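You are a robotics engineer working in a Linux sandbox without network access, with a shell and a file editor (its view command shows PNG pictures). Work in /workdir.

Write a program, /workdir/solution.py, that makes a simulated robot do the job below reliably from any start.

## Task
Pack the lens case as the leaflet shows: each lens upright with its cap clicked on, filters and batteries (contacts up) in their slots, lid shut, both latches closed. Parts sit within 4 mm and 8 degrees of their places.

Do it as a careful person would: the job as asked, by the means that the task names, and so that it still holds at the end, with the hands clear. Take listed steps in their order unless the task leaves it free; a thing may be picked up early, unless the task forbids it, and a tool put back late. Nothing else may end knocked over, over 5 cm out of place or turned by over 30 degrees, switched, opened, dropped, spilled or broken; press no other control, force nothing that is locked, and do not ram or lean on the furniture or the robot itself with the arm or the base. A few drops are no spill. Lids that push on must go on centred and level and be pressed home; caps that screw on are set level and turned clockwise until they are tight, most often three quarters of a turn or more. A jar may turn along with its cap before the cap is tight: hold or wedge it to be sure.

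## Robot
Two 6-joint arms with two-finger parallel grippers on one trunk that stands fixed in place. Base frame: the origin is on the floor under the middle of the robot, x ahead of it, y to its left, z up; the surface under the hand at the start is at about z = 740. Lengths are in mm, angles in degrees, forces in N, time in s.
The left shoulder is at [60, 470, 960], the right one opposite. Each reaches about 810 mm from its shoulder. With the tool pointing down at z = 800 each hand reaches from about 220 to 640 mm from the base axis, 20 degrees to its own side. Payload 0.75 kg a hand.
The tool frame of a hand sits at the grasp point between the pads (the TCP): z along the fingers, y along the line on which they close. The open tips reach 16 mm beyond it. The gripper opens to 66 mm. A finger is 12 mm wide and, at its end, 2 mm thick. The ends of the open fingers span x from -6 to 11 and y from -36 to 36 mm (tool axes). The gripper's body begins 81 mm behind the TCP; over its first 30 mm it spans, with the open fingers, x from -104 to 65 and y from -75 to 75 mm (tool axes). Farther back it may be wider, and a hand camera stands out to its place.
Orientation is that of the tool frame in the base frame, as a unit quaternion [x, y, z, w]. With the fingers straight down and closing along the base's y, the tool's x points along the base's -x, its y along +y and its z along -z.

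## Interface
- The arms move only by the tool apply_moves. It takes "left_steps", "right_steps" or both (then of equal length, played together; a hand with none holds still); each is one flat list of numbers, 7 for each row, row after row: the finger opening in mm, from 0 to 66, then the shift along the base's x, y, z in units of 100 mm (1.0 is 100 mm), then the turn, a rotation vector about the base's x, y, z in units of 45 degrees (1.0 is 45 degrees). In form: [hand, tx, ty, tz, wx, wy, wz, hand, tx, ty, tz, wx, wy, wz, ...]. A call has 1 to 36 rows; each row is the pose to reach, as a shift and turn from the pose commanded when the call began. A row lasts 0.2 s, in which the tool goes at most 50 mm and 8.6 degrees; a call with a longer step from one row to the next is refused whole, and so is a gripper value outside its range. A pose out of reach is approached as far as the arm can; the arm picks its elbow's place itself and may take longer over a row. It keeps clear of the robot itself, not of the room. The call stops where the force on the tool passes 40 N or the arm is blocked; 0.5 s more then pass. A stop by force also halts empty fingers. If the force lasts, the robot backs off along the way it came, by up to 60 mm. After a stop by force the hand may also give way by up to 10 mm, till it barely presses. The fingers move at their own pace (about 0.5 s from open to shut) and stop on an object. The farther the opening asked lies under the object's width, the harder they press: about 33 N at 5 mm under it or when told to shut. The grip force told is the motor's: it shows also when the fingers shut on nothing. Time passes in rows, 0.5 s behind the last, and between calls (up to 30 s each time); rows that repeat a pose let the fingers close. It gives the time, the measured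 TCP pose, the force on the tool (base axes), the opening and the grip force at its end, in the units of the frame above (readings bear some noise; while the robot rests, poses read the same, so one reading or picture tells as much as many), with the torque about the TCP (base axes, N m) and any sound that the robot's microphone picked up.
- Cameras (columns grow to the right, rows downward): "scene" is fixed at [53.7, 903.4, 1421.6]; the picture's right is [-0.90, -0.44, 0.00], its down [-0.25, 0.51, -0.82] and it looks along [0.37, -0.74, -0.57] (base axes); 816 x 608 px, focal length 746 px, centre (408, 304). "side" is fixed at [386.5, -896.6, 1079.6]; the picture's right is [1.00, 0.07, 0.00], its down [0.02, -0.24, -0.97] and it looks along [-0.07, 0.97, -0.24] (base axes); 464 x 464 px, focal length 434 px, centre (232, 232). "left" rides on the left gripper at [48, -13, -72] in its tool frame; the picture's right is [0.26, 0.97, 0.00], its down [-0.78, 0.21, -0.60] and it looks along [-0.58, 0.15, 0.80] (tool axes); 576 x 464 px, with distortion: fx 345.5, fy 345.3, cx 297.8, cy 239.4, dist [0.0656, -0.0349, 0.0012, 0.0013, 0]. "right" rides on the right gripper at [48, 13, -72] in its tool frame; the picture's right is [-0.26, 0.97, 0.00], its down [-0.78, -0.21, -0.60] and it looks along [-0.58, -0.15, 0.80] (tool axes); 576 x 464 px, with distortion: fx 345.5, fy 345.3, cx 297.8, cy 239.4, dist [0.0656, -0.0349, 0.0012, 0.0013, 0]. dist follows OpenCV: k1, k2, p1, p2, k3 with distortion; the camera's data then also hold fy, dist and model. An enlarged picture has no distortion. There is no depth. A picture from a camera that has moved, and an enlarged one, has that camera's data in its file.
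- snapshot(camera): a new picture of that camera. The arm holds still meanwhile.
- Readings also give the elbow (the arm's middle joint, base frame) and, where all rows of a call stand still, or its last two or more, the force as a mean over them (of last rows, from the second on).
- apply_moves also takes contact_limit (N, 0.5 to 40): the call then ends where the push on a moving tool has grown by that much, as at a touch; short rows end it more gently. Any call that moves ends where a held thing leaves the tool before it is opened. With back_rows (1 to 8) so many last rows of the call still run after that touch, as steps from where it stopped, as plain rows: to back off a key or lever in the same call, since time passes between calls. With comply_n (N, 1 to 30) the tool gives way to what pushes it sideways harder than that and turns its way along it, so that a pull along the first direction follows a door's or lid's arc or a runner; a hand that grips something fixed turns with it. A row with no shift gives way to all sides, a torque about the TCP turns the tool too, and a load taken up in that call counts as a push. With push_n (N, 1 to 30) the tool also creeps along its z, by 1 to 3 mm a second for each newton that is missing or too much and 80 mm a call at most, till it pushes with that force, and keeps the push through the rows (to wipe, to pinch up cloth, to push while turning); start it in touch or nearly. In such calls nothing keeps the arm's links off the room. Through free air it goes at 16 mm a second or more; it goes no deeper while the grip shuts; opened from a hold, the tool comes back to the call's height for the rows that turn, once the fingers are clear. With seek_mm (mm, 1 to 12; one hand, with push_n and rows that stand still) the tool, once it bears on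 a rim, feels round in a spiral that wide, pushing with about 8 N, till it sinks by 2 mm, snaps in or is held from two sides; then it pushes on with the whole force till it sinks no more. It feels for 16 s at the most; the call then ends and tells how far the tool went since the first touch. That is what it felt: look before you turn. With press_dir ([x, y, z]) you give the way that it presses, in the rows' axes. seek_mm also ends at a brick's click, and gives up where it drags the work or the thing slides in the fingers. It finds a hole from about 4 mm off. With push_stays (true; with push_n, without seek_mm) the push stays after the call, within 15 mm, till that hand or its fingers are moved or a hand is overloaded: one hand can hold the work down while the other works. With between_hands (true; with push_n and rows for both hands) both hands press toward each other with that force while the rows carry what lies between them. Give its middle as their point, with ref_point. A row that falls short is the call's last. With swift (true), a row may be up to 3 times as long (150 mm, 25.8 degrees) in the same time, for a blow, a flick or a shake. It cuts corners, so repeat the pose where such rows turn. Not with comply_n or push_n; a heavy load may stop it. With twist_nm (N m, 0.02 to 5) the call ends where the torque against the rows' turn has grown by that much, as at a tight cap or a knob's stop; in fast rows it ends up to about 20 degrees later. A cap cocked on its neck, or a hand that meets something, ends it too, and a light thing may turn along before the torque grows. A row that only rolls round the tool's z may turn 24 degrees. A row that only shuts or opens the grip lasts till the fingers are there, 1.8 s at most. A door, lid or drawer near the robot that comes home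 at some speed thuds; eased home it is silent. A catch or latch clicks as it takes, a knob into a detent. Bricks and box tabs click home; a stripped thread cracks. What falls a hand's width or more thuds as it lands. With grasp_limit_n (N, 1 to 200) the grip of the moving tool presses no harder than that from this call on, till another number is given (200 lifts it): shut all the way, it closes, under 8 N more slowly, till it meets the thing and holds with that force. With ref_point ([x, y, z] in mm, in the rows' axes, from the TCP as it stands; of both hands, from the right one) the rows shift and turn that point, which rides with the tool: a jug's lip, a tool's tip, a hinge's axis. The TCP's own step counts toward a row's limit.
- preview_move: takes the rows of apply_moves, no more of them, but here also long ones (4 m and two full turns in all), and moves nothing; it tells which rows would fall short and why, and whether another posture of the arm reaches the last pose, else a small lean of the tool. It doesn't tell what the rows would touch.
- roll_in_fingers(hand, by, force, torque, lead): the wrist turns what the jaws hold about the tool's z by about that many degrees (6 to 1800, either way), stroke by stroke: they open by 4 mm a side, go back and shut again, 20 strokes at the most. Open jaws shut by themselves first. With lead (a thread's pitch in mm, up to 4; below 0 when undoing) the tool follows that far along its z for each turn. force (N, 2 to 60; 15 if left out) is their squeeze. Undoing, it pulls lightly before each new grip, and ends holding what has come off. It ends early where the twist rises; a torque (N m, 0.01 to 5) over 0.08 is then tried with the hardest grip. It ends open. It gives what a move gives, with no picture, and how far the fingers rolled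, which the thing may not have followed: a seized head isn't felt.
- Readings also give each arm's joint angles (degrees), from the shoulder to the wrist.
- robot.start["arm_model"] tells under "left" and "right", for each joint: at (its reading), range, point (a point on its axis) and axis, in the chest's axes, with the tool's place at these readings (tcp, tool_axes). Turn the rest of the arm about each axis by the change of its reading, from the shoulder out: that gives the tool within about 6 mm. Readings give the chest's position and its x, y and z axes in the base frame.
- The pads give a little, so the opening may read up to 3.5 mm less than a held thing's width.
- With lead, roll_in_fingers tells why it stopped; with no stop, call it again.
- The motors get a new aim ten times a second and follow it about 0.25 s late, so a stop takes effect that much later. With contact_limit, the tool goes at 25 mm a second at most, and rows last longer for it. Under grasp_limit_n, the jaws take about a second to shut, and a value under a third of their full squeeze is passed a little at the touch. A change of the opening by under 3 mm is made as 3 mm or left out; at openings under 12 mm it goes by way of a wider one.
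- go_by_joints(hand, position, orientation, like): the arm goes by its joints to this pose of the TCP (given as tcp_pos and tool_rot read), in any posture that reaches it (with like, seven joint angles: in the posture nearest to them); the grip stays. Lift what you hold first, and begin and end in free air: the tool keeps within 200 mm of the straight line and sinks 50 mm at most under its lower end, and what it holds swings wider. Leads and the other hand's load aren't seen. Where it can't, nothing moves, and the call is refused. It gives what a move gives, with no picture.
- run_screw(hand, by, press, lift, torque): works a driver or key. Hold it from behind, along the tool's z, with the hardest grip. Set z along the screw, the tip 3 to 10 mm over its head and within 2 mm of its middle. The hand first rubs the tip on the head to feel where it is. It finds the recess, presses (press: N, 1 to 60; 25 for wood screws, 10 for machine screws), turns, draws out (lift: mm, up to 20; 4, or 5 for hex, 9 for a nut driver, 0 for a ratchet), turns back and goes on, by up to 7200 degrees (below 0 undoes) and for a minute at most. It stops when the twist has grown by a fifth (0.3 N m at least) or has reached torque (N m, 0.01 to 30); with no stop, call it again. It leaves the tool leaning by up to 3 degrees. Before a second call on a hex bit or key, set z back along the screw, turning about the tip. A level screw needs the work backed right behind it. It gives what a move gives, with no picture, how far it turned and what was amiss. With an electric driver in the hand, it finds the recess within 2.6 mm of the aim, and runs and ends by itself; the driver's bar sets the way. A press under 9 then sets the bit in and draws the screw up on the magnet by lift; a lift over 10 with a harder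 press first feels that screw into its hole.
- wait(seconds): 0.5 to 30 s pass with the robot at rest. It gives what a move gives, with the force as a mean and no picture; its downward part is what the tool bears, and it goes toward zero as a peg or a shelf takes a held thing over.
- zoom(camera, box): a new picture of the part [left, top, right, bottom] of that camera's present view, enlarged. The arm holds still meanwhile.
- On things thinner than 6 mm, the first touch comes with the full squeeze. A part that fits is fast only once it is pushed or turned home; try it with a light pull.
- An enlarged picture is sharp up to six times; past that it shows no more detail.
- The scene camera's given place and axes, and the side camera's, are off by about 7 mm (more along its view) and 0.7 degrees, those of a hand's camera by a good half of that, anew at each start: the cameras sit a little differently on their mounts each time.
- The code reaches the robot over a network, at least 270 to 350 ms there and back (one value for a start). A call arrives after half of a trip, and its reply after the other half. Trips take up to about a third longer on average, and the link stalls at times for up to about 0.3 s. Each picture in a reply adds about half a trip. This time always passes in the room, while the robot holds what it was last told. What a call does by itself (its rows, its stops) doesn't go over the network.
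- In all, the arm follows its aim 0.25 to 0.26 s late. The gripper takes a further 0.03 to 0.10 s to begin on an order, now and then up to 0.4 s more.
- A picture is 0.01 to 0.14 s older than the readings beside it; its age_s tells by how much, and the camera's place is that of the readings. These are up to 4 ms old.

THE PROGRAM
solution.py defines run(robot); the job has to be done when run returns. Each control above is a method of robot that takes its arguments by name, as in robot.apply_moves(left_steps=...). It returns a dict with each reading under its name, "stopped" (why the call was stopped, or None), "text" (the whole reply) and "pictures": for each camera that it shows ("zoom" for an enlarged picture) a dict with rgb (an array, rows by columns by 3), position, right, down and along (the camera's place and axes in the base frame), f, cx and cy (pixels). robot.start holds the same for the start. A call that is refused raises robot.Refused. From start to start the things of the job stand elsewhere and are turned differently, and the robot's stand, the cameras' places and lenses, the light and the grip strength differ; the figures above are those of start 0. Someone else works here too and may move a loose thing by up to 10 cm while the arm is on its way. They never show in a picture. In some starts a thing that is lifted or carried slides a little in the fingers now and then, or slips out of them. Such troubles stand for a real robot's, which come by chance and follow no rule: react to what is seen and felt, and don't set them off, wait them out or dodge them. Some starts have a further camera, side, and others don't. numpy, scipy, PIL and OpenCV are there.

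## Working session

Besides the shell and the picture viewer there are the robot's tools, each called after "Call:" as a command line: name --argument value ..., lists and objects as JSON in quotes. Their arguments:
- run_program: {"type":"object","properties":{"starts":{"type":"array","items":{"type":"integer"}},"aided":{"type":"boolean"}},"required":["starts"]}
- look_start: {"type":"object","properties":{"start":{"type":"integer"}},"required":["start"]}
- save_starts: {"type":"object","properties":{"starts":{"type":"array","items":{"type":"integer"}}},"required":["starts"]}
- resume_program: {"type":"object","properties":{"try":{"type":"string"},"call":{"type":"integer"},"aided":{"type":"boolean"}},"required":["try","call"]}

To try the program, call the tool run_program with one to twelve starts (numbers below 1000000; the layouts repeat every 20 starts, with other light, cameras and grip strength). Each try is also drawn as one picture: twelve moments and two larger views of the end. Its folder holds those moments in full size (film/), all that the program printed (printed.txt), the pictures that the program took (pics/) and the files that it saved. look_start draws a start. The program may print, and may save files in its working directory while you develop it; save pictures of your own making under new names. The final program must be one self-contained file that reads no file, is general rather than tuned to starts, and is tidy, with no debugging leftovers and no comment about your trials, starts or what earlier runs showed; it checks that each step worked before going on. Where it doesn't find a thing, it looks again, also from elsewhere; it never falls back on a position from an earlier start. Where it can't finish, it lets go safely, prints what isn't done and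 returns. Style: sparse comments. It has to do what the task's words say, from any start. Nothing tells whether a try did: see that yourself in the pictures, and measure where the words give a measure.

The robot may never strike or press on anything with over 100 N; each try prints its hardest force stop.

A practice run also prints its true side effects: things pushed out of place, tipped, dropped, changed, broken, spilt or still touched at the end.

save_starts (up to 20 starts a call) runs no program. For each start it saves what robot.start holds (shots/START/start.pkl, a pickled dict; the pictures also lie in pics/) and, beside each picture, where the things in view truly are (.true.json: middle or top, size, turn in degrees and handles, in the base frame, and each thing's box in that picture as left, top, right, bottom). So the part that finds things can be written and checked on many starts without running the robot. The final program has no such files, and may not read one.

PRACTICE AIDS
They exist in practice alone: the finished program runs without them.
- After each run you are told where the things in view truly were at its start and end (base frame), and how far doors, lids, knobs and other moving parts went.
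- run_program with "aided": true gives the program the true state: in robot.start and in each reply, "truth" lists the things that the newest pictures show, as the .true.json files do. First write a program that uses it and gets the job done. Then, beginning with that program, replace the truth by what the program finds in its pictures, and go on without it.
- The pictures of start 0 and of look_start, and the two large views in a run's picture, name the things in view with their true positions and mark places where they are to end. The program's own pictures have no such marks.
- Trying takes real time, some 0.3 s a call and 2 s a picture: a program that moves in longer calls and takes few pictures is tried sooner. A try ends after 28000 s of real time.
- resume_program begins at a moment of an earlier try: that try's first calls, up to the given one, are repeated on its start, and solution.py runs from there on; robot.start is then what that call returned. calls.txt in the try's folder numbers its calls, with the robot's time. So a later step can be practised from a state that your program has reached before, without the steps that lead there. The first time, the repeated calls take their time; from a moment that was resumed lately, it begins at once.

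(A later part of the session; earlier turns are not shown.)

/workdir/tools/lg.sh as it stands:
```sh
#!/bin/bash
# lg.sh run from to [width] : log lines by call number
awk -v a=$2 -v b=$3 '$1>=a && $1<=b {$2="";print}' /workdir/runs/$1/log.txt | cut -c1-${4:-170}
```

Call:
run_program --starts '[43,46,49,53,54,55,58,60,61,64,65,67]' --aided true

```text
start 43: the program ran to its end; ended at 1093 s after 439 calls; force stops 0; side effects: none; picture: runs/031_start43/film.png
truly, at the start (base frame, mm): wide lens middle [425.0, 245.0, 776.0], turned -90.0 degrees; normal lens middle [528.0, 388.0, 779.0], turned 26.0 degrees; portrait lens middle [504.0, 213.0, 782.0], turned 6.0 degrees; long lens middle [442.0, 393.0, 785.0], turned -23.0 degrees; amber filter middle [330.0, -245.0, 778.0], turned -90.0 degrees; daylight filter middle [330.0, -295.0, 778.0], turned -90.0 degrees; dense filter middle [330.0, -195.0, 778.0], turned -90.0 degrees; camera battery middle [293.0, 380.0, 779.0], turned 167.0 degrees; camera battery middle [373.0, 259.0, 779.0], turned 0.0 degrees; wide lens cap middle [347.0, -372.0, 756.0], turned -110.0 degrees; normal lens cap middle [442.0, -175.0, 756.0], turned 34.0 degrees; portrait lens cap middle [525.0, -205.0, 756.0], turned -90.0 degrees; long lens cap middle [504.0, -300.0, 756.0], turned 5.0 degrees; left case latch middle [287.0, 105.0, 780.0], turned to 75.0 degrees (shut 0.0, open 75.0); lens case middle [399.0, 20.0, 773.0], turned -90.0 degrees; lens case lid middle [552.0, 20.0, 882.0], turned to 100.0 degrees (shut 0.0, open 100.0)
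truly, at the end (base frame, mm): wide lens middle [432.0, 121.0, 784.0], turned -127.0 degrees; normal lens middle [434.0, 61.0, 787.0], turned -7.0 degrees; portrait lens middle [434.0, -8.0, 790.0], turned 79.0 degrees; long lens middle [433.0, -82.0, 793.0], turned 159.0 degrees; amber filter middle [354.0, 132.0, 784.0], turned 90.0 degrees; daylight filter middle [355.0, 89.0, 784.0], turned 90.0 degrees; dense filter middle [354.0, 46.0, 784.0], turned 90.0 degrees; camera battery middle [356.0, -81.0, 787.0], turned -91.0 degrees; camera battery middle [355.0, -20.0, 787.0], turned -90.0 degrees; long lens cap middle [433.0, -82.0, 830.0], turned 141.0 degrees; right case latch middle [307.0, -65.0, 795.0], turned to -0.0 degrees (shut 0.0, open 75.0); left case latch middle [307.0, 105.0, 795.0], turned to -0.0 degrees (shut 0.0, open 75.0); leaflet middle [692.0, 392.0, 873.0], turned -87.0 degrees; white lead middle [640.0, -276.0, 743.0]
truly, parts that move: left case latch turns from 0 (shut) to 75 (open) degrees: 75 at the start, -0 to 75 on the way, -0 at the end; lens case lid turns from 0 (shut) to 100 (open) degrees: 100 at the start, -0 to 100 on the way, -0 at the end; right case latch turns from 0 (shut) to 75 (open) degrees: 75 at the start, -0 to 75 on the way, -0 at the end
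The case is packed, shut and latched.

start 46: the program ran to its end; ended at 1463 s after 596 calls; force stops 0; side effects: none; picture: runs/031_start46/film.png
truly, at the start (base frame, mm): wide lens middle [367.0, 296.0, 776.0], turned -112.0 degrees; normal lens middle [452.0, 289.0, 779.0], turned -108.0 degrees; portrait lens middle [555.0, 313.0, 782.0], turned 100.0 degrees; long lens middle [495.0, 436.0, 785.0], turned 82.0 degrees; amber filter middle [330.0, -195.0, 778.0], turned -90.0 degrees; daylight filter middle [330.0, -245.0, 778.0], turned -90.0 degrees; dense filter middle [330.0, -145.0, 778.0], turned -90.0 degrees; camera battery middle [313.0, 430.0, 779.0], turned -92.0 degrees; camera battery middle [228.0, 363.0, 759.0], turned -110.0 degrees; wide lens cap middle [555.0, -220.0, 756.0], turned 73.0 degrees; normal lens cap middle [322.0, -317.0, 756.0], turned 40.0 degrees; portrait lens cap middle [488.0, -136.0, 756.0], turned -18.0 degrees; long lens cap middle [422.0, -257.0, 756.0], turned -166.0 degrees; right case latch middle [287.0, -15.0, 780.0], turned to 75.0 degrees (shut 0.0, open 75.0); left case latch middle [287.0, 155.0, 780.0], turned to 75.0 degrees (shut 0.0, open 75.0); lens case middle [399.0, 70.0, 773.0], turned -90.0 degrees
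truly, at the end (base frame, mm): normal lens middle [434.0, 112.0, 787.0], turned 56.0 degrees; portrait lens middle [433.0, 42.0, 790.0], turned 77.0 degrees; long lens middle [432.0, -32.0, 793.0], turned -112.0 degrees; amber filter middle [354.0, 183.0, 784.0], turned -90.0 degrees; daylight filter middle [355.0, 139.0, 784.0], turned -90.0 degrees; dense filter middle [355.0, 98.0, 784.0], turned 90.0 degrees; camera battery middle [355.0, 29.0, 787.0], turned 89.0 degrees; wide lens cap middle [433.0, 172.0, 812.0], turned 85.0 degrees; normal lens cap middle [434.0, 112.0, 818.0], turned -67.0 degrees; long lens cap middle [432.0, -32.0, 830.0], turned 8.0 degrees; right case latch middle [307.0, -15.0, 795.0], turned to -0.0 degrees (shut 0.0, open 75.0); left case latch middle [307.0, 155.0, 795.0], turned to -0.0 degrees (shut 0.0, open 75.0); white lead middle [640.0, -226.0, 743.0]; leaflet middle [724.0, 468.0, 873.0], turned -84.0 degrees
truly, parts that move: right case latch turns from 0 (shut) to 75 (open) degrees: 75 at the start, -0 to 75 on the way, -0 at the end; left case latch turns from 0 (shut) to 75 (open) degrees: 75 at the start, -0 to 75 on the way, -0 at the end; lens case lid turns from 0 (shut) to 100 (open) degrees: 100 at the start, -0 to 100 on the way, -0 at the end
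The case is packed, shut and latched.

start 49: the program ran to its end; ended at 1111 s after 454 calls; force stops 0; side effects: none; picture: runs/031_start49/film.png
truly, at the start (base frame, mm): wide lens middle [425.0, 245.0, 776.0], turned -90.0 degrees; normal lens middle [561.0, 358.0, 779.0], turned -167.0 degrees; portrait lens middle [535.0, 275.0, 782.0], turned -131.0 degrees; long lens middle [398.0, 340.0, 785.0], turned -76.0 degrees; amber filter middle [330.0, -245.0, 778.0], turned -90.0 degrees; daylight filter middle [330.0, -295.0, 778.0], turned -90.0 degrees; dense filter middle [330.0, -195.0, 778.0], turned -90.0 degrees; camera battery middle [363.0, 259.0, 779.0], turned 134.0 degrees; camera battery middle [492.0, 371.0, 779.0], turned 42.0 degrees; wide lens cap middle [506.0, -364.0, 756.0], turned 81.0 degrees; normal lens cap middle [436.0, -176.0, 756.0], turned 93.0 degrees; portrait lens cap middle [537.0, -157.0, 756.0], turned 85.0 degrees; long lens cap middle [378.0, -342.0, 756.0], turned -180.0 degrees; left case latch middle [287.0, 105.0, 780.0], turned to 75.0 degrees (shut 0.0, open 75.0); lens case middle [399.0, 20.0, 773.0], turned -90.0 degrees; lens case lid middle [552.0, 20.0, 882.0], turned to 100.0 degrees (shut 0.0, open 100.0)
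truly, at the end (base frame, mm): wide lens middle [434.0, 123.0, 784.0], turned 78.0 degrees; normal lens middle [433.0, 60.0, 787.0], turned -65.0 degrees; portrait lens middle [434.0, -8.0, 790.0], turned -173.0 degrees; long lens middle [434.0, -81.0, 793.0], turned 48.0 degrees; amber filter middle [356.0, 132.0, 784.0], turned 90.0 degrees; daylight filter middle [355.0, 90.0, 784.0], turned 90.0 degrees; dense filter middle [355.0, 48.0, 784.0], turned 90.0 degrees; camera battery middle [355.0, -20.0, 787.0], turned -90.0 degrees; camera battery middle [355.0, -80.0, 787.0], turned 90.0 degrees; wide lens cap middle [434.0, 123.0, 812.0], turned -12.0 degrees; long lens cap middle [434.0, -81.0, 830.0], turned 0.0 degrees; right case latch middle [307.0, -65.0, 795.0], turned to -0.0 degrees (shut 0.0, open 75.0); left case latch middle [307.0, 105.0, 795.0], turned to -0.0 degrees (shut 0.0, open 75.0); white lead middle [640.0, -276.0, 743.0]; leaflet middle [736.0, 386.0, 873.0], turned -84.0 degrees
truly, parts that move: left case latch turns from 0 (shut) to 75 (open) degrees: 75 at the start, -0 to 75 on the way, -0 at the end; lens case lid turns from 0 (shut) to 100 (open) degrees: 100 at the start, -0 to 100 on the way, -0 at the end; right case latch turns from 0 (shut) to 75 (open) degrees: 75 at the start, -0 to 75 on the way, -0 at the end
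The case is packed, shut and latched.

start 53: the program ran to its end; ended at 1073 s after 431 calls; force stops 0; side effects: none; picture: runs/031_start53/film.png
truly, at the start (base frame, mm): wide lens middle [485.0, 471.0, 762.0], turned -175.0 degrees; normal lens middle [525.0, 345.0, 779.0], turned -90.0 degrees; portrait lens middle [490.0, 249.0, 782.0], turned 57.0 degrees; long lens middle [405.0, 347.0, 785.0], turned 26.0 degrees; amber filter middle [330.0, -245.0, 778.0], turned -90.0 degrees; daylight filter middle [330.0, -295.0, 778.0], turned -90.0 degrees; dense filter middle [330.0, -195.0, 778.0], turned -90.0 degrees; camera battery middle [419.0, 271.0, 779.0], turned -99.0 degrees; camera battery middle [329.0, 302.0, 779.0], turned -139.0 degrees; wide lens cap middle [540.0, -347.0, 756.0], turned -122.0 degrees; normal lens cap middle [352.0, -364.0, 756.0], turned -138.0 degrees; portrait lens cap middle [494.0, -199.0, 756.0], turned 180.0 degrees; long lens cap middle [409.0, -277.0, 756.0], turned -177.0 degrees; left case latch middle [287.0, 105.0, 780.0], turned to 75.0 degrees (shut 0.0, open 75.0); lens case middle [399.0, 20.0, 773.0], turned -90.0 degrees; lens case lid middle [552.0, 20.0, 882.0], turned to 100.0 degrees (shut 0.0, open 100.0)
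truly, at the end (base frame, mm): wide lens middle [432.0, 122.0, 784.0], turned 56.0 degrees; normal lens middle [434.0, 60.0, 787.0], turned 109.0 degrees; portrait lens middle [432.0, -8.0, 790.0], turned 160.0 degrees; long lens middle [434.0, -82.0, 793.0], turned 134.0 degrees; amber filter middle [356.0, 132.0, 784.0], turned 90.0 degrees; daylight filter middle [355.0, 89.0, 784.0], turned 90.0 degrees; dense filter middle [356.0, 47.0, 784.0], turned 90.0 degrees; wide lens cap middle [432.0, 122.0, 812.0], turned 36.0 degrees; long lens cap middle [434.0, -82.0, 830.0], turned -39.0 degrees; right case latch middle [307.0, -66.0, 795.0], turned to -0.0 degrees (shut 0.0, open 75.0); left case latch middle [308.0, 104.0, 795.0], turned to -0.0 degrees (shut 0.0, open 75.0); leaflet middle [691.0, 436.0, 873.0], turned -92.0 degrees; white lead middle [640.0, -276.0, 743.0]
truly, parts that move: left case latch turns from 0 (shut) to 75 (open) degrees: 75 at the start, -0 to 75 on the way, -0 at the end; lens case lid turns from 0 (shut) to 100 (open) degrees: 100 at the start, -0 to 100 on the way, -0 at the end; right case latch turns from 0 (shut) to 75 (open) degrees: 75 at the start, -0 to 75 on the way, -0 at the end
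The case is packed, shut and latched.

start 54: the program ran to its end; ended at 1084 s after 457 calls; force stops 0; side effects: none; picture: runs/031_start54/film.png
truly, at the start (base frame, mm): wide lens middle [435.0, 219.0, 776.0], turned 31.0 degrees; normal lens middle [531.0, 406.0, 779.0], turned 97.0 degrees; portrait lens middle [549.0, 264.0, 782.0], turned 125.0 degrees; long lens middle [394.0, 348.0, 785.0], turned -171.0 degrees; amber filter middle [330.0, -245.0, 778.0], turned -90.0 degrees; daylight filter middle [330.0, -295.0, 778.0], turned -90.0 degrees; dense filter middle [330.0, -195.0, 778.0], turned -90.0 degrees; camera battery middle [291.0, 286.0, 779.0], turned -72.0 degrees; camera battery middle [344.0, 257.0, 779.0], turned -85.0 degrees; wide lens cap middle [288.0, -372.0, 756.0], turned -26.0 degrees; normal lens cap middle [430.0, -205.0, 756.0], turned -90.0 degrees; portrait lens cap middle [581.0, -255.0, 753.0], turned -61.0 degrees; long lens cap middle [485.0, -341.0, 756.0], turned -23.0 degrees; left case latch middle [287.0, 105.0, 780.0], turned to 75.0 degrees (shut 0.0, open 75.0); lens case middle [399.0, 20.0, 773.0], turned -90.0 degrees; lens case lid middle [552.0, 20.0, 882.0], turned to 100.0 degrees (shut 0.0, open 100.0)
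truly, at the end (base frame, mm): wide lens middle [431.0, 122.0, 784.0], turned 22.0 degrees; normal lens middle [433.0, 59.0, 787.0], turned 126.0 degrees; portrait lens middle [432.0, -8.0, 790.0], turned 96.0 degrees; long lens middle [433.0, -82.0, 793.0], turned -73.0 degrees; amber filter middle [354.0, 131.0, 784.0], turned 90.0 degrees; daylight filter middle [354.0, 89.0, 784.0], turned 90.0 degrees; dense filter middle [354.0, 49.0, 784.0], turned 90.0 degrees; camera battery middle [354.0, -80.0, 787.0], turned 90.0 degrees; camera battery middle [353.0, -20.0, 787.0], turned -90.0 degrees; wide lens cap middle [431.0, 122.0, 812.0], turned -142.0 degrees; normal lens cap middle [433.0, 59.0, 818.0], turned 153.0 degrees; portrait lens cap middle [432.0, -8.0, 824.0], turned 2.0 degrees; long lens cap middle [433.0, -82.0, 830.0], turned 150.0 degrees; left case latch middle [307.0, 105.0, 795.0], turned to -0.0 degrees (shut 0.0, open 75.0); right case latch middle [306.0, -65.0, 795.0], turned to -0.0 degrees (shut 0.0, open 75.0); leaflet middle [712.0, 388.0, 873.0], turned -92.0 degrees
truly, parts that move: left case latch turns from 0 (shut) to 75 (open) degrees: 75 at the start, -0 to 75 on the way, -0 at the end; lens case lid turns from 0 (shut) to 100 (open) degrees: 100 at the start, -0 to 100 on the way, -0 at the end; right case latch turns from 0 (shut) to 75 (open) degrees: 75 at the start, -0 to 75 on the way, -0 at the end
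The case is packed, shut and latched.

start 55: the program ran to its end; ended at 1066 s after 431 calls; force stops 0; side effects: none; picture: runs/031_start55/film.png
truly, at the start (base frame, mm): wide lens middle [429.0, 411.0, 776.0], turned 174.0 degrees; normal lens middle [547.0, 402.0, 779.0], turned -41.0 degrees; portrait lens middle [552.0, 219.0, 782.0], turned -155.0 degrees; long lens middle [394.0, 337.0, 785.0], turned -94.0 degrees; amber filter middle [330.0, -245.0, 778.0], turned -90.0 degrees; daylight filter middle [330.0, -295.0, 778.0], turned -90.0 degrees; dense filter middle [330.0, -195.0, 778.0], turned -90.0 degrees; camera battery middle [330.0, 255.0, 779.0], turned -90.0 degrees; camera battery middle [319.0, 391.0, 779.0], turned -113.0 degrees; wide lens cap middle [462.0, -378.0, 756.0], turned 15.0 degrees; normal lens cap middle [568.0, -324.0, 756.0], turned 60.0 degrees; portrait lens cap middle [546.0, -188.0, 756.0], turned -178.0 degrees; long lens cap middle [430.0, -300.0, 756.0], turned -90.0 degrees; right case latch middle [287.0, -65.0, 780.0], turned to 75.0 degrees (shut 0.0, open 75.0); left case latch middle [287.0, 105.0, 780.0], turned to 75.0 degrees (shut 0.0, open 75.0); lens case lid middle [552.0, 20.0, 882.0], turned to 100.0 degrees (shut 0.0, open 100.0)
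truly, at the end (base frame, mm): wide lens middle [434.0, 123.0, 784.0], turned -7.0 degrees; normal lens middle [434.0, 60.0, 787.0], turned -58.0 degrees; portrait lens middle [433.0, -7.0, 790.0], turned -127.0 degrees; long lens middle [433.0, -80.0, 793.0], turned 27.0 degrees; amber filter middle [356.0, 131.0, 784.0], turned 90.0 degrees; daylight filter middle [355.0, 89.0, 784.0], turned 90.0 degrees; dense filter middle [356.0, 49.0, 784.0], turned 90.0 degrees; camera battery middle [355.0, -19.0, 787.0], turned 90.0 degrees; camera battery middle [355.0, -79.0, 787.0], turned -91.0 degrees; normal lens cap middle [434.0, 60.0, 818.0], turned 149.0 degrees; portrait lens cap middle [433.0, -7.0, 824.0], turned 121.0 degrees; right case latch middle [307.0, -65.0, 795.0], turned to -0.0 degrees (shut 0.0, open 75.0); left case latch middle [307.0, 105.0, 795.0], turned to -0.0 degrees (shut 0.0, open 75.0); white lead middle [640.0, -276.0, 743.0]; leaflet middle [726.0, 395.0, 873.0], turned -89.0 degrees
truly, parts that move: right case latch turns from 0 (shut) to 75 (open) degrees: 75 at the start, -0 to 75 on the way, -0 at the end; left case latch turns from 0 (shut) to 75 (open) degrees: 75 at the start, -0 to 75 on the way, -0 at the end; lens case lid turns from 0 (shut) to 100 (open) degrees: 100 at the start, -0 to 100 on the way, -0 at the end
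The case is packed, shut and latched.

start 58: the program ran to its end; ended at 1177 s after 470 calls; force stops 0; side effects: none; picture: runs/031_start58/film.png
truly, at the start (base frame, mm): wide lens middle [395.0, 262.0, 776.0], turned 19.0 degrees; normal lens middle [559.0, 467.0, 779.0], turned -3.0 degrees; portrait lens middle [525.0, 295.0, 782.0], turned -90.0 degrees; long lens middle [358.0, 438.0, 785.0], turned -83.0 degrees; amber filter middle [330.0, -195.0, 778.0], turned -90.0 degrees; daylight filter middle [330.0, -245.0, 778.0], turned -90.0 degrees; dense filter middle [330.0, -145.0, 778.0], turned -90.0 degrees; camera battery middle [413.0, 344.0, 779.0], turned -84.0 degrees; camera battery middle [288.0, 427.0, 779.0], turned 146.0 degrees; wide lens cap middle [567.0, -315.0, 756.0], turned 2.0 degrees; normal lens cap middle [475.0, -123.0, 756.0], turned 135.0 degrees; portrait lens cap middle [560.0, -167.0, 756.0], turned 100.0 degrees; long lens cap middle [452.0, -246.0, 756.0], turned -96.0 degrees; left case latch middle [287.0, 155.0, 780.0], turned to 75.0 degrees (shut 0.0, open 75.0); right case latch middle [287.0, -15.0, 780.0], turned to 75.0 degrees (shut 0.0, open 75.0); lens case middle [399.0, 70.0, 773.0], turned -90.0 degrees
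truly, at the end (base frame, mm): wide lens middle [433.0, 174.0, 784.0], turned 165.0 degrees; normal lens middle [434.0, 109.0, 787.0], turned -14.0 degrees; portrait lens middle [434.0, 43.0, 790.0], turned -18.0 degrees; long lens middle [434.0, -32.0, 793.0], turned 102.0 degrees; amber filter middle [355.0, 183.0, 784.0], turned -90.0 degrees; daylight filter middle [355.0, 139.0, 784.0], turned 90.0 degrees; dense filter middle [355.0, 98.0, 784.0], turned 90.0 degrees; camera battery middle [355.0, 30.0, 787.0], turned 90.0 degrees; camera battery middle [354.0, -30.0, 787.0], turned -90.0 degrees; wide lens cap middle [433.0, 174.0, 812.0], turned 60.0 degrees; normal lens cap middle [434.0, 109.0, 818.0], turned 75.0 degrees; portrait lens cap middle [434.0, 43.0, 824.0], turned 72.0 degrees; long lens cap middle [434.0, -32.0, 830.0], turned 36.0 degrees; right case latch middle [307.0, -15.0, 795.0], turned to -0.0 degrees (shut 0.0, open 75.0); left case latch middle [307.0, 155.0, 795.0], turned to -0.0 degrees (shut 0.0, open 75.0); leaflet middle [711.0, 480.0, 873.0], turned -90.0 degrees
truly, parts that move: left case latch turns from 0 (shut) to 75 (open) degrees: 75 at the start, -0 to 75 on the way, -0 at the end; right case latch turns from 0 (shut) to 75 (open) degrees: 75 at the start, -0 to 75 on the way, -0 at the end; lens case lid turns from 0 (shut) to 100 (open) degrees: 100 at the start, -0 to 100 on the way, -0 at the end
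The case is packed, shut and latched.

start 60: the program ran to its end; ended at 1051 s after 438 calls; force stops 0; side effects: none; picture: runs/031_start60/film.png
truly, at the start (base frame, mm): wide lens middle [431.0, 207.0, 776.0], turned 0.0 degrees; normal lens middle [518.0, 407.0, 779.0], turned 146.0 degrees; portrait lens middle [525.0, 245.0, 782.0], turned -90.0 degrees; long lens middle [284.0, 255.0, 785.0], turned -52.0 degrees; amber filter middle [330.0, -245.0, 778.0], turned -90.0 degrees; daylight filter middle [330.0, -295.0, 778.0], turned -90.0 degrees; dense filter middle [330.0, -195.0, 778.0], turned -90.0 degrees; camera battery middle [379.0, 277.0, 779.0], turned 100.0 degrees; camera battery middle [393.0, 346.0, 779.0], turned 111.0 degrees; wide lens cap middle [341.0, -344.0, 756.0], turned 3.0 degrees; normal lens cap middle [580.0, -304.0, 753.0], turned -13.0 degrees; portrait lens cap middle [477.0, -200.0, 756.0], turned -156.0 degrees; long lens cap middle [430.0, -300.0, 756.0], turned -90.0 degrees; lens case lid middle [552.0, 20.0, 882.0], turned to 100.0 degrees (shut 0.0, open 100.0); left case latch middle [287.0, 105.0, 780.0], turned to 75.0 degrees (shut 0.0, open 75.0); lens case middle [399.0, 20.0, 773.0], turned -90.0 degrees
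truly, at the end (base frame, mm): wide lens middle [432.0, 123.0, 784.0], turned 74.0 degrees; normal lens middle [434.0, 61.0, 787.0], turned 6.0 degrees; portrait lens middle [434.0, -9.0, 790.0], turned -14.0 degrees; long lens middle [433.0, -83.0, 793.0], turned 79.0 degrees; amber filter middle [355.0, 132.0, 784.0], turned 90.0 degrees; daylight filter middle [355.0, 89.0, 784.0], turned 90.0 degrees; dense filter middle [355.0, 47.0, 784.0], turned 90.0 degrees; camera battery middle [354.0, -80.0, 787.0], turned -90.0 degrees; camera battery middle [355.0, -21.0, 787.0], turned -90.0 degrees; wide lens cap middle [432.0, 123.0, 812.0], turned -64.0 degrees; normal lens cap middle [434.0, 61.0, 818.0], turned 27.0 degrees; portrait lens cap middle [434.0, -9.0, 824.0], turned -169.0 degrees; long lens cap middle [433.0, -83.0, 830.0], turned 150.0 degrees; right case latch middle [307.0, -65.0, 795.0], turned to -0.0 degrees (shut 0.0, open 75.0); left case latch middle [307.0, 105.0, 795.0], turned to -0.0 degrees (shut 0.0, open 75.0); leaflet middle [691.0, 380.0, 873.0], turned -92.0 degrees
truly, parts that move: lens case lid turns from 0 (shut) to 100 (open) degrees: 100 at the start, -0 to 100 on the way, -0 at the end; left case latch turns from 0 (shut) to 75 (open) degrees: 75 at the start, -0 to 75 on the way, -0 at the end; right case latch turns from 0 (shut) to 75 (open) degrees: 75 at the start, -0 to 75 on the way, -0 at the end
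The case is packed, shut and latched.

start 61: the program ran to its end; ended at 1070 s after 443 calls; force stops 0; side effects: none; picture: runs/031_start61/film.png
truly, at the start (base frame, mm): wide lens middle [426.0, 212.0, 776.0], turned 165.0 degrees; normal lens middle [541.0, 480.0, 764.0], turned -6.0 degrees; portrait lens middle [557.0, 290.0, 782.0], turned 94.0 degrees; long lens middle [437.0, 335.0, 785.0], turned 149.0 degrees; amber filter middle [330.0, -245.0, 778.0], turned -90.0 degrees; daylight filter middle [330.0, -295.0, 778.0], turned -90.0 degrees; dense filter middle [330.0, -195.0, 778.0], turned -90.0 degrees; camera battery middle [316.0, 294.0, 779.0], turned -25.0 degrees; camera battery middle [302.0, 378.0, 779.0], turned 167.0 degrees; wide lens cap middle [430.0, -378.0, 756.0], turned 90.0 degrees; normal lens cap middle [411.0, -182.0, 756.0], turned 37.0 degrees; portrait lens cap middle [539.0, -163.0, 756.0], turned -177.0 degrees; long lens cap middle [477.0, -267.0, 756.0], turned 97.0 degrees; left case latch middle [287.0, 105.0, 780.0], turned to 75.0 degrees (shut 0.0, open 75.0); right case latch middle [287.0, -65.0, 780.0], turned to 75.0 degrees (shut 0.0, open 75.0); lens case middle [399.0, 20.0, 773.0], turned -90.0 degrees
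truly, at the end (base frame, mm): wide lens middle [432.0, 121.0, 784.0], turned -27.0 degrees; normal lens middle [434.0, 59.0, 787.0], turned -11.0 degrees; portrait lens middle [433.0, -8.0, 790.0], turned 78.0 degrees; long lens middle [434.0, -82.0, 793.0], turned -106.0 degrees; amber filter middle [355.0, 131.0, 784.0], turned 90.0 degrees; daylight filter middle [355.0, 88.0, 784.0], turned 90.0 degrees; dense filter middle [355.0, 46.0, 784.0], turned 90.0 degrees; camera battery middle [355.0, -20.0, 787.0], turned 90.0 degrees; camera battery middle [356.0, -81.0, 787.0], turned -90.0 degrees; normal lens cap middle [434.0, 59.0, 818.0], turned -51.0 degrees; portrait lens cap middle [433.0, -8.0, 824.0], turned 151.0 degrees; long lens cap middle [434.0, -82.0, 830.0], turned 34.0 degrees; right case latch middle [307.0, -66.0, 795.0], turned to -0.0 degrees (shut 0.0, open 75.0); left case latch middle [307.0, 104.0, 795.0], turned to -0.0 degrees (shut 0.0, open 75.0); white lead middle [640.0, -276.0, 743.0]
truly, parts that move: left case latch turns from 0 (shut) to 75 (open) degrees: 75 at the start, -0 to 75 on the way, -0 at the end; right case latch turns from 0 (shut) to 75 (open) degrees: 75 at the start, -0 to 75 on the way, -0 at the end; lens case lid turns from 0 (shut) to 100 (open) degrees: 100 at the start, -0 to 100 on the way, -0 at the end
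The case is packed, shut and latched.

start 64: the program ran to its end; ended at 1301 s after 528 calls; force stops 1, the hardest at 40 N; side effects: none; picture: runs/031_start64/film.png
truly, at the start (base frame, mm): wide lens middle [559.0, 367.0, 776.0], turned 44.0 degrees; normal lens middle [308.0, 412.0, 779.0], turned 48.0 degrees; portrait lens middle [525.0, 245.0, 782.0], turned -90.0 degrees; long lens middle [425.0, 345.0, 785.0], turned -90.0 degrees; amber filter middle [330.0, -245.0, 778.0], turned -90.0 degrees; daylight filter middle [330.0, -295.0, 778.0], turned -90.0 degrees; dense filter middle [330.0, -195.0, 778.0], turned -90.0 degrees; camera battery middle [237.0, 270.0, 750.0], turned 16.0 degrees; camera battery middle [506.0, 297.0, 779.0], turned 93.0 degrees; wide lens cap middle [525.0, -300.0, 756.0], turned -90.0 degrees; normal lens cap middle [531.0, -366.0, 756.0], turned 162.0 degrees; portrait lens cap middle [558.0, -202.0, 756.0], turned -113.0 degrees; long lens cap middle [420.0, -351.0, 756.0], turned 104.0 degrees; left case latch middle [287.0, 105.0, 780.0], turned to 75.0 degrees (shut 0.0, open 75.0); lens case middle [399.0, 20.0, 773.0], turned -90.0 degrees; lens case lid middle [552.0, 20.0, 882.0], turned to 100.0 degrees (shut 0.0, open 100.0)
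truly, at the end (base frame, mm): wide lens middle [434.0, 122.0, 784.0], turned 39.0 degrees; normal lens middle [434.0, 60.0, 787.0], turned 155.0 degrees; portrait lens middle [435.0, -8.0, 790.0], turned 170.0 degrees; long lens middle [433.0, -83.0, 793.0], turned 20.0 degrees; amber filter middle [354.0, 131.0, 784.0], turned 90.0 degrees; daylight filter middle [354.0, 88.0, 784.0], turned 90.0 degrees; dense filter middle [355.0, 48.0, 784.0], turned -90.0 degrees; camera battery middle [356.0, -81.0, 787.0], turned -90.0 degrees; camera battery middle [355.0, -21.0, 787.0], turned 90.0 degrees; wide lens cap middle [434.0, 122.0, 812.0], turned 59.0 degrees; normal lens cap middle [434.0, 60.0, 818.0], turned 9.0 degrees; portrait lens cap middle [435.0, -8.0, 824.0], turned 155.0 degrees; long lens cap middle [433.0, -83.0, 830.0], turned -103.0 degrees; right case latch middle [307.0, -66.0, 795.0], turned to -0.0 degrees (shut 0.0, open 75.0); left case latch middle [307.0, 104.0, 795.0], turned to -0.0 degrees (shut 0.0, open 75.0); white lead middle [640.0, -276.0, 743.0]
truly, parts that move: left case latch turns from 0 (shut) to 75 (open) degrees: 75 at the start, -0 to 75 on the way, -0 at the end; lens case lid turns from 0 (shut) to 100 (open) degrees: 100 at the start, -0 to 100 on the way, -0 at the end; right case latch turns from 0 (shut) to 75 (open) degrees: 75 at the start, -0 to 75 on the way, -0 at the end
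The case is packed, shut and latched.

start 65: the program ran to its end; ended at 1093 s after 437 calls; force stops 0; side effects: none; picture: runs/031_start65/film.png
truly, at the start (base frame, mm): wide lens middle [552.0, 341.0, 776.0], turned 175.0 degrees; normal lens middle [501.0, 473.0, 764.0], turned 1.0 degrees; portrait lens middle [545.0, 272.0, 782.0], turned -101.0 degrees; long lens middle [419.0, 329.0, 785.0], turned -105.0 degrees; amber filter middle [330.0, -245.0, 778.0], turned -90.0 degrees; daylight filter middle [330.0, -295.0, 778.0], turned -90.0 degrees; dense filter middle [330.0, -195.0, 778.0], turned -90.0 degrees; camera battery middle [297.0, 269.0, 779.0], turned 70.0 degrees; camera battery middle [300.0, 373.0, 779.0], turned -141.0 degrees; wide lens cap middle [339.0, -348.0, 756.0], turned 69.0 degrees; normal lens cap middle [445.0, -169.0, 756.0], turned 98.0 degrees; portrait lens cap middle [577.0, -313.0, 754.0], turned -158.0 degrees; long lens cap middle [477.0, -305.0, 756.0], turned -11.0 degrees; left case latch middle [287.0, 105.0, 780.0], turned to 75.0 degrees (shut 0.0, open 75.0); lens case middle [399.0, 20.0, 773.0], turned -90.0 degrees; lens case lid middle [552.0, 20.0, 882.0], turned to 100.0 degrees (shut 0.0, open 100.0)
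truly, at the end (base frame, mm): wide lens middle [432.0, 121.0, 784.0], turned -146.0 degrees; normal lens middle [434.0, 60.0, 787.0], turned 0.0 degrees; portrait lens middle [433.0, -9.0, 790.0], turned -139.0 degrees; long lens middle [435.0, -82.0, 793.0], turned 78.0 degrees; amber filter middle [354.0, 131.0, 784.0], turned 90.0 degrees; daylight filter middle [355.0, 88.0, 784.0], turned 90.0 degrees; dense filter middle [356.0, 48.0, 784.0], turned 90.0 degrees; camera battery middle [355.0, -80.0, 787.0], turned -92.0 degrees; camera battery middle [356.0, -20.0, 787.0], turned -90.0 degrees; wide lens cap middle [432.0, 121.0, 812.0], turned -10.0 degrees; normal lens cap middle [434.0, 60.0, 818.0], turned 34.0 degrees; portrait lens cap middle [433.0, -9.0, 824.0], turned -117.0 degrees; long lens cap middle [435.0, -82.0, 830.0], turned 155.0 degrees; right case latch middle [307.0, -66.0, 795.0], turned to -0.0 degrees (shut 0.0, open 75.0); left case latch middle [307.0, 104.0, 795.0], turned to -0.0 degrees (shut 0.0, open 75.0); leaflet middle [699.0, 409.0, 873.0], turned -91.0 degrees
truly, parts that move: left case latch turns from 0 (shut) to 75 (open) degrees: 75 at the start, -0 to 75 on the way, -0 at the end; lens case lid turns from 0 (shut) to 100 (open) degrees: 100 at the start, -0 to 100 on the way, -0 at the end; right case latch turns from 0 (shut) to 75 (open) degrees: 75 at the start, -0 to 75 on the way, -0 at the end
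The case is packed, shut and latched.

start 67: the program ran to its end; ended at 1537 s after 627 calls; force stops 0; side effects: none; picture: runs/031_start67/film.png
truly, at the start (base frame, mm): wide lens middle [357.0, 518.0, 762.0], turned 3.0 degrees; normal lens middle [431.0, 527.0, 764.0], turned 2.0 degrees; portrait lens middle [600.0, 328.0, 782.0], turned -76.0 degrees; long lens middle [516.0, 384.0, 785.0], turned 12.0 degrees; amber filter middle [380.0, -195.0, 778.0], turned -90.0 degrees; daylight filter middle [380.0, -245.0, 778.0], turned -90.0 degrees; dense filter middle [380.0, -145.0, 778.0], turned -90.0 degrees; camera battery middle [349.0, 361.0, 779.0], turned 159.0 degrees; camera battery middle [411.0, 390.0, 779.0], turned -18.0 degrees; wide lens cap middle [624.0, -228.0, 755.0], turned 136.0 degrees; normal lens cap middle [469.0, -128.0, 756.0], turned -147.0 degrees; portrait lens cap middle [562.0, -131.0, 756.0], turned -166.0 degrees; long lens cap middle [491.0, -271.0, 756.0], turned 144.0 degrees; left case latch middle [337.0, 155.0, 780.0], turned to 75.0 degrees (shut 0.0, open 75.0); lens case middle [449.0, 70.0, 773.0], turned -90.0 degrees; lens case lid middle [602.0, 70.0, 882.0], turned to 100.0 degrees (shut 0.0, open 100.0)
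truly, at the end (base frame, mm): wide lens middle [483.0, 172.0, 784.0], turned 117.0 degrees; normal lens middle [483.0, 112.0, 787.0], turned -86.0 degrees; portrait lens middle [483.0, 42.0, 790.0], turned -92.0 degrees; long lens middle [484.0, -32.0, 793.0], turned -173.0 degrees; amber filter middle [406.0, 183.0, 784.0], turned -90.0 degrees; daylight filter middle [406.0, 139.0, 784.0], turned -90.0 degrees; dense filter middle [405.0, 97.0, 784.0], turned 90.0 degrees; camera battery middle [405.0, -31.0, 787.0], turned -90.0 degrees; camera battery middle [405.0, 30.0, 787.0], turned 89.0 degrees; wide lens cap middle [483.0, 172.0, 812.0], turned 19.0 degrees; normal lens cap middle [483.0, 112.0, 818.0], turned 156.0 degrees; portrait lens cap middle [483.0, 42.0, 824.0], turned -178.0 degrees; long lens cap middle [484.0, -32.0, 830.0], turned -20.0 degrees; right case latch middle [357.0, -15.0, 795.0], turned to -0.0 degrees (shut 0.0, open 75.0); left case latch middle [358.0, 155.0, 795.0], turned to -0.0 degrees (shut 0.0, open 75.0); white lead middle [690.0, -226.0, 743.0]
truly, parts that move: left case latch turns from 0 (shut) to 75 (open) degrees: 75 at the start, -0 to 75 on the way, -0 at the end; lens case lid turns from 0 (shut) to 100 (open) degrees: 100 at the start, -0 to 100 on the way, -0 at the end; right case latch turns from 0 (shut) to 75 (open) degrees: 75 at the start, -0 to 75 on the way, -0 at the end
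The case is packed, shut and latched.
```

```bash
cd /workdir; python3 tools/ck.py 031; python3 tools/sm.py $(ls runs | grep ^031) | cut -c1-210
```

```text
031_start43 13 worst 2.2 [] {'snap': 4, 'click': 2}
031_start46 13 worst 1.4 [] {'snap': 4, 'click': 2}
031_start49 13 worst 1.4 [] {'snap': 4, 'click': 2}
031_start53 13 worst 2.2 [] {'snap': 4, 'click': 2}
031_start54 13 worst 2.2 [] {'snap': 4, 'click': 2}
031_start55 13 worst 1.4 [] {'snap': 4, 'click': 2}
031_start58 13 worst 2.2 [] {'snap': 4, 'click': 2}
031_start60 13 worst 2.2 [] {'snap': 4, 'click': 2}
031_start61 13 worst 1.4 [] {'snap': 4, 'click': 2}
031_start64 13 worst 2.0 [] {'snap': 4, 'click': 2}
031_start65 13 worst 2.0 [] {'snap': 4, 'click': 2}
031_start67 13 worst 1.4 [] {'snap': 4, 'click': 2}
031_start43 ba@351+36[seek] END cpu 64@439[]
031_start46 grc@120+53[put*2] amf@265+46[put*2] blf@311+79[put*3,seek*2,search] ba@414+23[seek] ba@437+104[put*3,search] END cpu 105@596[]
031_start49 rel@103+38[it is not where it was ,search] grc@141+40[the fingers did not get] END cpu 76@454[]
031_start53 ba@320+22[seek] END cpu 72@431[]
031_start54 yec@195+45[the fingers did not get] END cpu 64@457[]
031_start55 grf@291+30[seek] END cpu 68@431[]
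031_start58 grc@131+48[put*2] amf@266+44[put*2] END cpu 80@470[]
031_start60 rec@220+41[it is not where it was ,search] END cpu 65@438[]
031_start61 bll@61+47[put*2,search] END cpu 74@443[]
031_start64 grl@40+25[seek] bll@65+33[something near it has m,search,seek] yel@98+35[it is not where it was ,search,seek] grf@325+59[put*2,seek] ba@405+69[put*3,seek] END cpu 88@528[]
031_start65 ba@349+33[seek*2] END cpu 66@437[]
031_start67 grc@141+50[put*2] blc@191+65[it is not where it was *3,search*3] amf@307+44[put*2] blf@351+48[put*2] ba@420+77[stopped in row 6 (left ,search*3,something near it has m,put*2,stopped in row 11 (left]
```

```bash
cd /workdir; grep -n "!!" runs/031_start64/log.txt | cut -c1-200 | head -14; echo; bash tools/lg.sh 031_start67 191 225 170 | head -60
```

```text
60:  59    165    !! the left tool went since the first touch: [0.4, 0.0, -29.8] | stopped in row 3 (left hand): it sank and bears again, or is held from two sides; the commanded pose is now 
97:  92    243    !! the left tool went since the first touch: [0.1, 0.3, -30.1] | stopped in row 3 (left hand): it sank and bears again, or is held from two sides; the commanded pose is now 
134: 127    324    !! the left tool went since the first touch: [-0.5, 0.2, -30.4] | stopped in row 3 (left hand): it sank and bears again, or is held from two sides; the commanded pose is now
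190: 184    448    !! heard: snap | stops so far: 1, the hardest at 40 N | stopped in row 4 (right hand): the force on the tool passed its limit at 40 N (the readings are from after the stop);
224: 221    528    !! heard: snap | stops so far: 1, the hardest at 40 N
254: 251    604    !! heard: snap | stops so far: 1, the hardest at 40 N
282: 278    662    !! heard: snap | stops so far: 1, the hardest at 40 N
354: 349    847    !! the right tool went since the first touch: [-2.0, -3.1, -0.8] | stops so far: 1, the hardest at 40 N
464: 463   1117    !! the left tool went since the first touch: [-2.7, 4.9, -30.9] | stops so far: 1, the hardest at 40 N | stopped in row 3 (left hand): it sank and bears again, or is held fr
495: 502   1226    !! heard: click | stops so far: 1, the hardest at 40 N
511: 524   1287    !! heard: click | stops so far: 1, the hardest at 40 N

191  click True green cap [28.8, 102.3, 60.8] t4.5 true [28.0, 102.0, 61.0] t0
191  DONE green cap [28.8, 102.3, 60.8] t4.5 true [28.0, 102.0, 61.0] t0
191  PACK blue cap [14.0, -197.7, 5.7] t0.0 true [14.0, -198.0, 5.0] t0
191  pick blue cap [14.0, -197.7, 5.7] t0.0 true [14.0, -198.0, 5.0] t0
191  plan 12 options 1 places cpu 0.2
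192  travel l [-80.0, 420.0, 260.0] h0 t10 s180 miss [1.5, -0.6, 0.5] cpu 0.0
193  fingers 63 -> 63.1 at [-80.5, -420.0, 260.0]
194  travel r [17.3, -203.0, 99.3] h122 t48 s180 miss [-0.4, 0.9, -0.2] cpu 0.0
195  look r 159 d0.5/0.1 case[0.4, 0.6, -0.1] rl0.81/0.1/0.5 gf0.81/0.4/0.5
195  SETBACK ('it is not where it was taken to be', ['pack', 'pick', 'miss'])
198  fingers 66 -> 66.0 at [18.2, -200.5, 134.8]
199  look r 242 d0.3/0.1 case[0.4, 0.5, -0.1] rl0.69/0.1/0.8
199  search blue cap None true [14.0, -198.0, 5.0] t0 [ 13.95695305 -197.67868694 5.71353984]
200  travel r [18.6, -216.5, 200.6] h20 t15 s0 miss [0.7, -0.7, -5.9] cpu 0.0
201  look r 242 d0.2/0.1 case[0.2, 0.5, -0.1] rl0.81/0.3/0.8
201  identify blue cap [14.0, -197.7, 5.7] t0.0 true [14.0, -198.0, 5.0] t0
202  travel r [-55.0, -178.8, 110.2] h-20 t45 s0 miss [1.9, 0.7, -2.1] cpu 0.0
203  look r 155 d0.2/0.1 case[0.3, 0.4, -0.1] rl0.62/0.2/0.7 yc0.94/0.7/0.8 af0.70/0.0/0.2 gf0.69/0.4/0.5
203  pick blue cap [14.0, -197.7, 5.8] t0.0 true [14.0, -198.0, 5.0] t0
203  plan 12 options 1 places cpu 0.2
204  fingers 63 -> 62.9 at [-53.7, -178.3, 107.3]
205  travel r [17.4, -203.0, 99.3] h123 t48 s180 miss [-0.1, 0.6, 1.1] cpu 0.1
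206  look r 166 d0.4/0.1 case[0.4, 0.6, -0.1] rl0.76/0.1/0.5 gf0.82/0.4/0.5
206  SETBACK ('it is not where it was taken to be', ['pack', 'pick', 'miss'])
209  fingers 66 -> 66.0 at [18.9, -202.2, 133.3]
210  look r 237 d0.6/0.1 case[0.2, 0.6, -0.1] rl0.66/0.1/0.8
210  search blue cap None true [14.0, -198.0, 5.0] t0 [ 13.99554368 -197.71062416 5.77297885]
211  travel r [0.8, -224.1, 200.6] h20 t15 s0 miss [1.6, -2.2, -3.0] cpu 0.0
212  look r 220 d0.1/0.0 case[0.2, 0.5, -0.0]
212  identify blue cap [14.0, -197.7, 5.5] t0.0 true [14.0, -198.0, 5.0] t0
213  travel r [-55.0, -178.9, 110.1] h-20 t45 s0 miss [1.6, -2.0, -0.5] cpu 0.0
214  look r 156 d0.2/0.1 case[0.2, 0.4, -0.0] rl0.62/0.2/0.7 yc0.96/0.7/0.9 rc0.87/0.0/0.2 gf0.69/0.5/0.6
214  pick blue cap [14.0, -197.7, 5.6] t0.0 true [14.0, -198.0, 5.0] t0
214  plan 12 options 1 places cpu 0.2
215  fingers 63 -> 62.9 at [-53.9, -181.0, 108.1]
216  travel r [17.6, -202.9, 99.3] h124 t48 s180 miss [0.1, 0.6, 2.1] cpu 0.1
217  look r 172 d0.3/0.1 case[0.4, 0.6, -0.1] rl0.72/0.1/0.5 gf0.81/0.4/0.6
217  SETBACK ('it is not where it was taken to be', ['pack', 'pick', 'miss'])
220  fingers 66 -> 66.0 at [17.1, -202.8, 132.7]
221  look r 240 d0.7/0.1 case[0.3, 0.6, -0.1] rl0.66/0.1/0.8
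221  search blue cap None true [14.0, -198.0, 5.0] t0 [ 14.04023814 -197.71041269 5.64628239]
222  travel r [24.0, -197.2, 200.6] h20 t15 s0 miss [1.9, -2.2, -5.5] cpu 0.0
223  look r 252 d0.5/0.1 case[0.2, 0.4, -0.1] rl0.81/0.2/0.8
223  identify blue cap [14.0, -197.7, 5.7] t0.0 true [14.0, -198.0, 5.0] t0
224  travel r [2.7, -205.7, 131.6] h-120 t5 s0 miss [-0.1, 2.5, 0.0] cpu 0.0
225  look r 231 d0.3/0.1 case[0.2, 0.4, -0.0] rl0.72/0.3/0.8 yc0.94/0.0/0.6 gf0.73/0.0/0.3
225  pick blue cap [14.0, -197.7, 5.8] t0.0 true [14.0, -198.0, 5.0] t0
225  plan 12 options 1 places cpu 0.3
```

```bash
cd /workdir; bash tools/lg.sh 031_start67 420 500 150 | grep -v "look\|hop\|travel" | head -50; grep "!!" runs/031_start67/log.txt | cut -c1-160
```

```text
420  confirm e0.87 off [0.7, -0.8, 2.7] grey filter [-50.7, 27.2, 32.9] t0.1 true [-51.0, 27.0, 33.0] t0
420  DONE grey filter [-50.7, 27.2, 32.9] t0.1 true [-51.0, 27.0, 33.0] t0
420  PACK battery [-44.0, 320.1, 28.2] t0.2 true [-44.0, 320.0, 28.0] t0
420  pick battery [-44.0, 320.1, 28.2] t0.2 true [-44.0, 320.0, 28.0] t0
420  plan 27 options 2 places cpu 0.1
422  fingers 52 -> 52.1 at [-82.4, 419.5, 260.9]
428  fingers 0 -> 37.2 at [-40.7, 319.1, 54.8]
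429  !! stopped in row 6 (left hand): the held thing left the tool; the commanded pose is now the measured one
431  SETBACK ('stopped in row 6 (left hand): the held thing left the tool; the commanded pose is now the ', ['move', 'follow', 'send', 'halted'])
434  fingers 66 -> 65.5 at [-32.0, 317.1, 150.9]
435  search battery None true [-95.0, 323.0, 10.0] t90 [-41.08779074 319.30376059 79.53725451]
438  identify battery [-94.7, 323.1, 10.6] t90.2 true [-95.0, 323.0, 10.0] t90
438  identify battery None true [-95.0, 323.0, 10.0] t90
440  pick battery [-94.9, 323.0, 10.5] t90.6 true [-95.0, 323.0, 10.0] t90
440  plan 5 options 202 places cpu 4.4
441  fingers 52 -> 51.6 at [-118.7, 332.4, 138.5]
443  SETBACK ('something near it has moved', ['pack', 'pick'])
446  fingers 66 -> 65.5 at [-89.6, 323.2, 132.3]
447  search battery None true [-95.0, 323.0, 10.0] t90 [-106.00723712 291.70082201 27.62968574]
449  identify battery [-161.3, 307.3, -0.5] t90.1 true [-161.0, 307.0, -1.0] t90
451  pick battery [-94.3, 323.0, 9.6] t91.2 true [-95.0, 323.0, 10.0] t90
451  plan 5 options 202 places cpu 4.2
452  fingers 52 -> 51.6 at [-184.7, 314.7, 127.4]
458  fingers 0 -> 37.2 at [-98.0, 323.2, 22.9]
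460  put at [16.7, 357.1, 10.5] [0.3, 1.0, -0.0] depth 0.0
464  !! stopped in row 11 (left hand): the held thing left the tool; the commanded pose is now the measured one
469  fingers 66 -> 65.5 at [26.4, 359.2, 83.8]
470  search battery None true [16.0, 356.0, 10.0] t90 [ 19.35136441 356.79308892 27.62508631]
473  identify battery [15.8, 355.9, 10.6] t90.1 true [16.0, 356.0, 10.0] t90
475  pick battery [15.8, 355.8, 10.6] t90.2 true [16.0, 356.0, 10.0] t90
475  plan 19 options 2 places cpu 0.1
476  fingers 52 -> 51.6 at [-9.7, 358.2, 137.5]
484  fingers 0 -> 37.2 at [23.6, 378.1, 22.5]
486  put at [-49.9, -39.6, 36.0] [0.0, -0.0, 1.0] depth 32.0
494  press [-0.0, -0.0, -2.5] off [-0.3, -0.1, -0.4] force [1.2, -1.9, 6.0]
495  fingers 52 -> 52.3 at [-50.6, -28.1, 61.0]
497  confirm e0.92 off [0.2, -0.8, 1.4] battery [-50.4, -40.1, 35.9] t0.1 true [-50.0, -40.0, 36.0] t0
497  DONE battery [-50.4, -40.1, 35.9] t0.1 true [-50.0, -40.0, 36.0] t0
497  PACK battery [-163.2, 305.9, -0.7] t90.8 true [-161.0, 307.0, -1.0] t90
497  pick battery [-163.2, 305.9, -0.7] t90.8 true [-161.0, 307.0, -1.0] t90
497  plan 3 options 201 places cpu 4.4
498  fingers 52 -> 52.3 at [-49.0, -29.0, 104.5]
 190    482    !! heard: snap
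 255    636    !! heard: snap
 281    693    !! heard: snap
 306    748    !! heard: snap
 429   1038    !! stopped in row 6 (left hand): the held thing left the tool; the commanded pose is now the measured one
 464   1120    !! stopped in row 11 (left hand): the held thing left the tool; the commanded pose is now the measured one
 558   1345    !! the left tool went since the first touch: [-3.0, 3.6, -30.5] | stopped in row 3 (left hand): it sank and bears again, or is held from two side
 602   1465    !! heard: click
 623   1523    !! heard: click
```

```bash
cd /workdir; bash tools/lg.sh 031_start49 141 160 150 | head -30; echo; bash tools/lg.sh 031_start54 195 212 150 | head -26
```

```text
141  look l 97 d0.0/0.0 case[0.4, -0.3, -0.0] rl0.58/0.3/0.6 bc0.95/0.6/0.8
141  confirm e0.61 off [0.5, 0.3, 0.3] red lens [29.1, -101.3, 42.2] t0.1 true [29.0, -102.0, 42.0] t0
141  DONE red lens [29.1, -101.3, 42.2] t0.1 true [29.0, -102.0, 42.0] t0
141  PACK green cap [100.9, -383.4, 5.8] t0.0 true [101.0, -384.0, 5.0] t0
141  pick green cap [100.9, -383.4, 5.8] t0.0 true [101.0, -384.0, 5.0] t0
141  plan 14 options 1 places cpu 0.3
142  travel l [-80.0, 420.0, 260.0] h0 t10 s180 miss [1.1, -0.4, 1.7] cpu 0.1
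143  fingers 58 -> 58.0 at [-81.6, -421.6, 261.9]
144  travel r [107.6, -376.4, 96.1] h-134 t32 s0 miss [-0.3, 1.7, 0.5] cpu 0.0
145  look r 77 d0.7/0.1 case[0.4, -0.3, -0.0] gc0.85/0.7/1.0 rc0.61/0.0/0.3
146  hop miss [-0.6, 1.2, 1.4] bias [-0.1, 0.1, -0.0, 0.0, -0.0, -0.0]
147  look r 47 d0.4/0.1 case[0.4, -0.3, -0.0] gc0.93/0.7/1.0
148  SETBACK ('the fingers did not get round it', ['pack', 'pick'])
151  fingers 66 -> 66.0 at [110.6, -375.5, 53.0]
152  look r 61 d0.2/0.0 case[0.4, -0.3, -0.0] gc0.93/0.8/1.0
152  pick green cap [101.0, -383.6, 6.4] t0.1 true [101.0, -384.0, 5.0] t0
152  plan 14 options 1 places cpu 0.3
153  fingers 58 -> 58.0 at [110.9, -375.2, 54.4]
154  travel r [104.4, -386.8, 100.0] h138 t40 s180 miss [0.5, -0.1, 0.9] cpu 0.0
155  look r 217 d1.3/0.1 case[0.3, -0.2, -0.0] gc0.89/0.0/0.3 rc0.84/0.8/0.9
156  hop miss [0.4, 0.3, 0.8] bias [-0.2, 0.1, 0.1, 0.0, -0.1, -0.2]
157  look r 0 d0.0/0.0 case[0.3, -0.2, -0.0] gc0.82/0.7/1.0
158  hop miss [0.7, 0.1, 0.9] bias [-0.2, 0.1, 0.1, -0.0, -0.1, -0.2]
159  look r 78 d0.4/0.1 case[0.3, -0.1, -0.0] gc0.85/0.7/1.0 rc0.66/0.0/0.2

195  click True blue cap [28.5, 40.4, 68.3] t0.0 true [28.0, 40.0, 67.0] t0
195  DONE blue cap [28.5, 40.4, 68.3] t0.0 true [28.0, 40.0, 67.0] t0
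195  PACK yellow cap [176.5, -274.6, 2.0] t19.6 true [177.0, -275.0, 2.0] t20
195  pick yellow cap [176.5, -274.6, 2.0] t19.6 true [177.0, -275.0, 2.0] t20
195  plan 13 options 1 places cpu 0.3
196  fingers 66 -> 66.0 at [24.9, 37.4, 125.2]
197  travel r [174.3, -274.6, 98.5] h-180 t4 s180 miss [-0.8, -0.7, -1.1] cpu 0.1
198  look r 224 d0.4/0.1 case[0.1, 0.3, -0.0] yc0.81/0.5/1.0
199  hop miss [-0.0, 0.7, 0.4] bias [-0.2, 0.2, -0.2, 0.0, 0.1, -0.0]
200  look r 146 d0.2/0.0 case[0.1, 0.4, -0.0] yc0.91/0.2/1.0
201  SETBACK ('the fingers did not get round it', ['pack', 'pick'])
204  fingers 66 -> 66.0 at [175.8, -277.1, 45.8]
205  look r 164 d0.4/0.1 case[0.1, 0.4, -0.0] yc0.89/0.3/1.0
205  pick yellow cap [177.2, -274.7, 2.2] t19.0 true [177.0, -275.0, 2.0] t20
205  plan 13 options 1 places cpu 0.3
206  fingers 66 -> 66.0 at [176.8, -276.8, 46.6]
208  travel r [182.6, -274.7, 98.0] h-179 t3 s0 miss [-0.3, 0.3, -1.9] cpu 0.1
209  look r 37 d0.4/0.1 case[0.1, 0.4, -0.0] yc0.91/0.5/1.0
210  hop miss [-0.4, -0.7, -0.5] bias [-0.2, 0.2, -0.3, 0.0, 0.1, -0.1]
211  look r 19 d0.0/0.0 case[0.1, 0.4, -0.0] yc0.91/0.4/1.0
```

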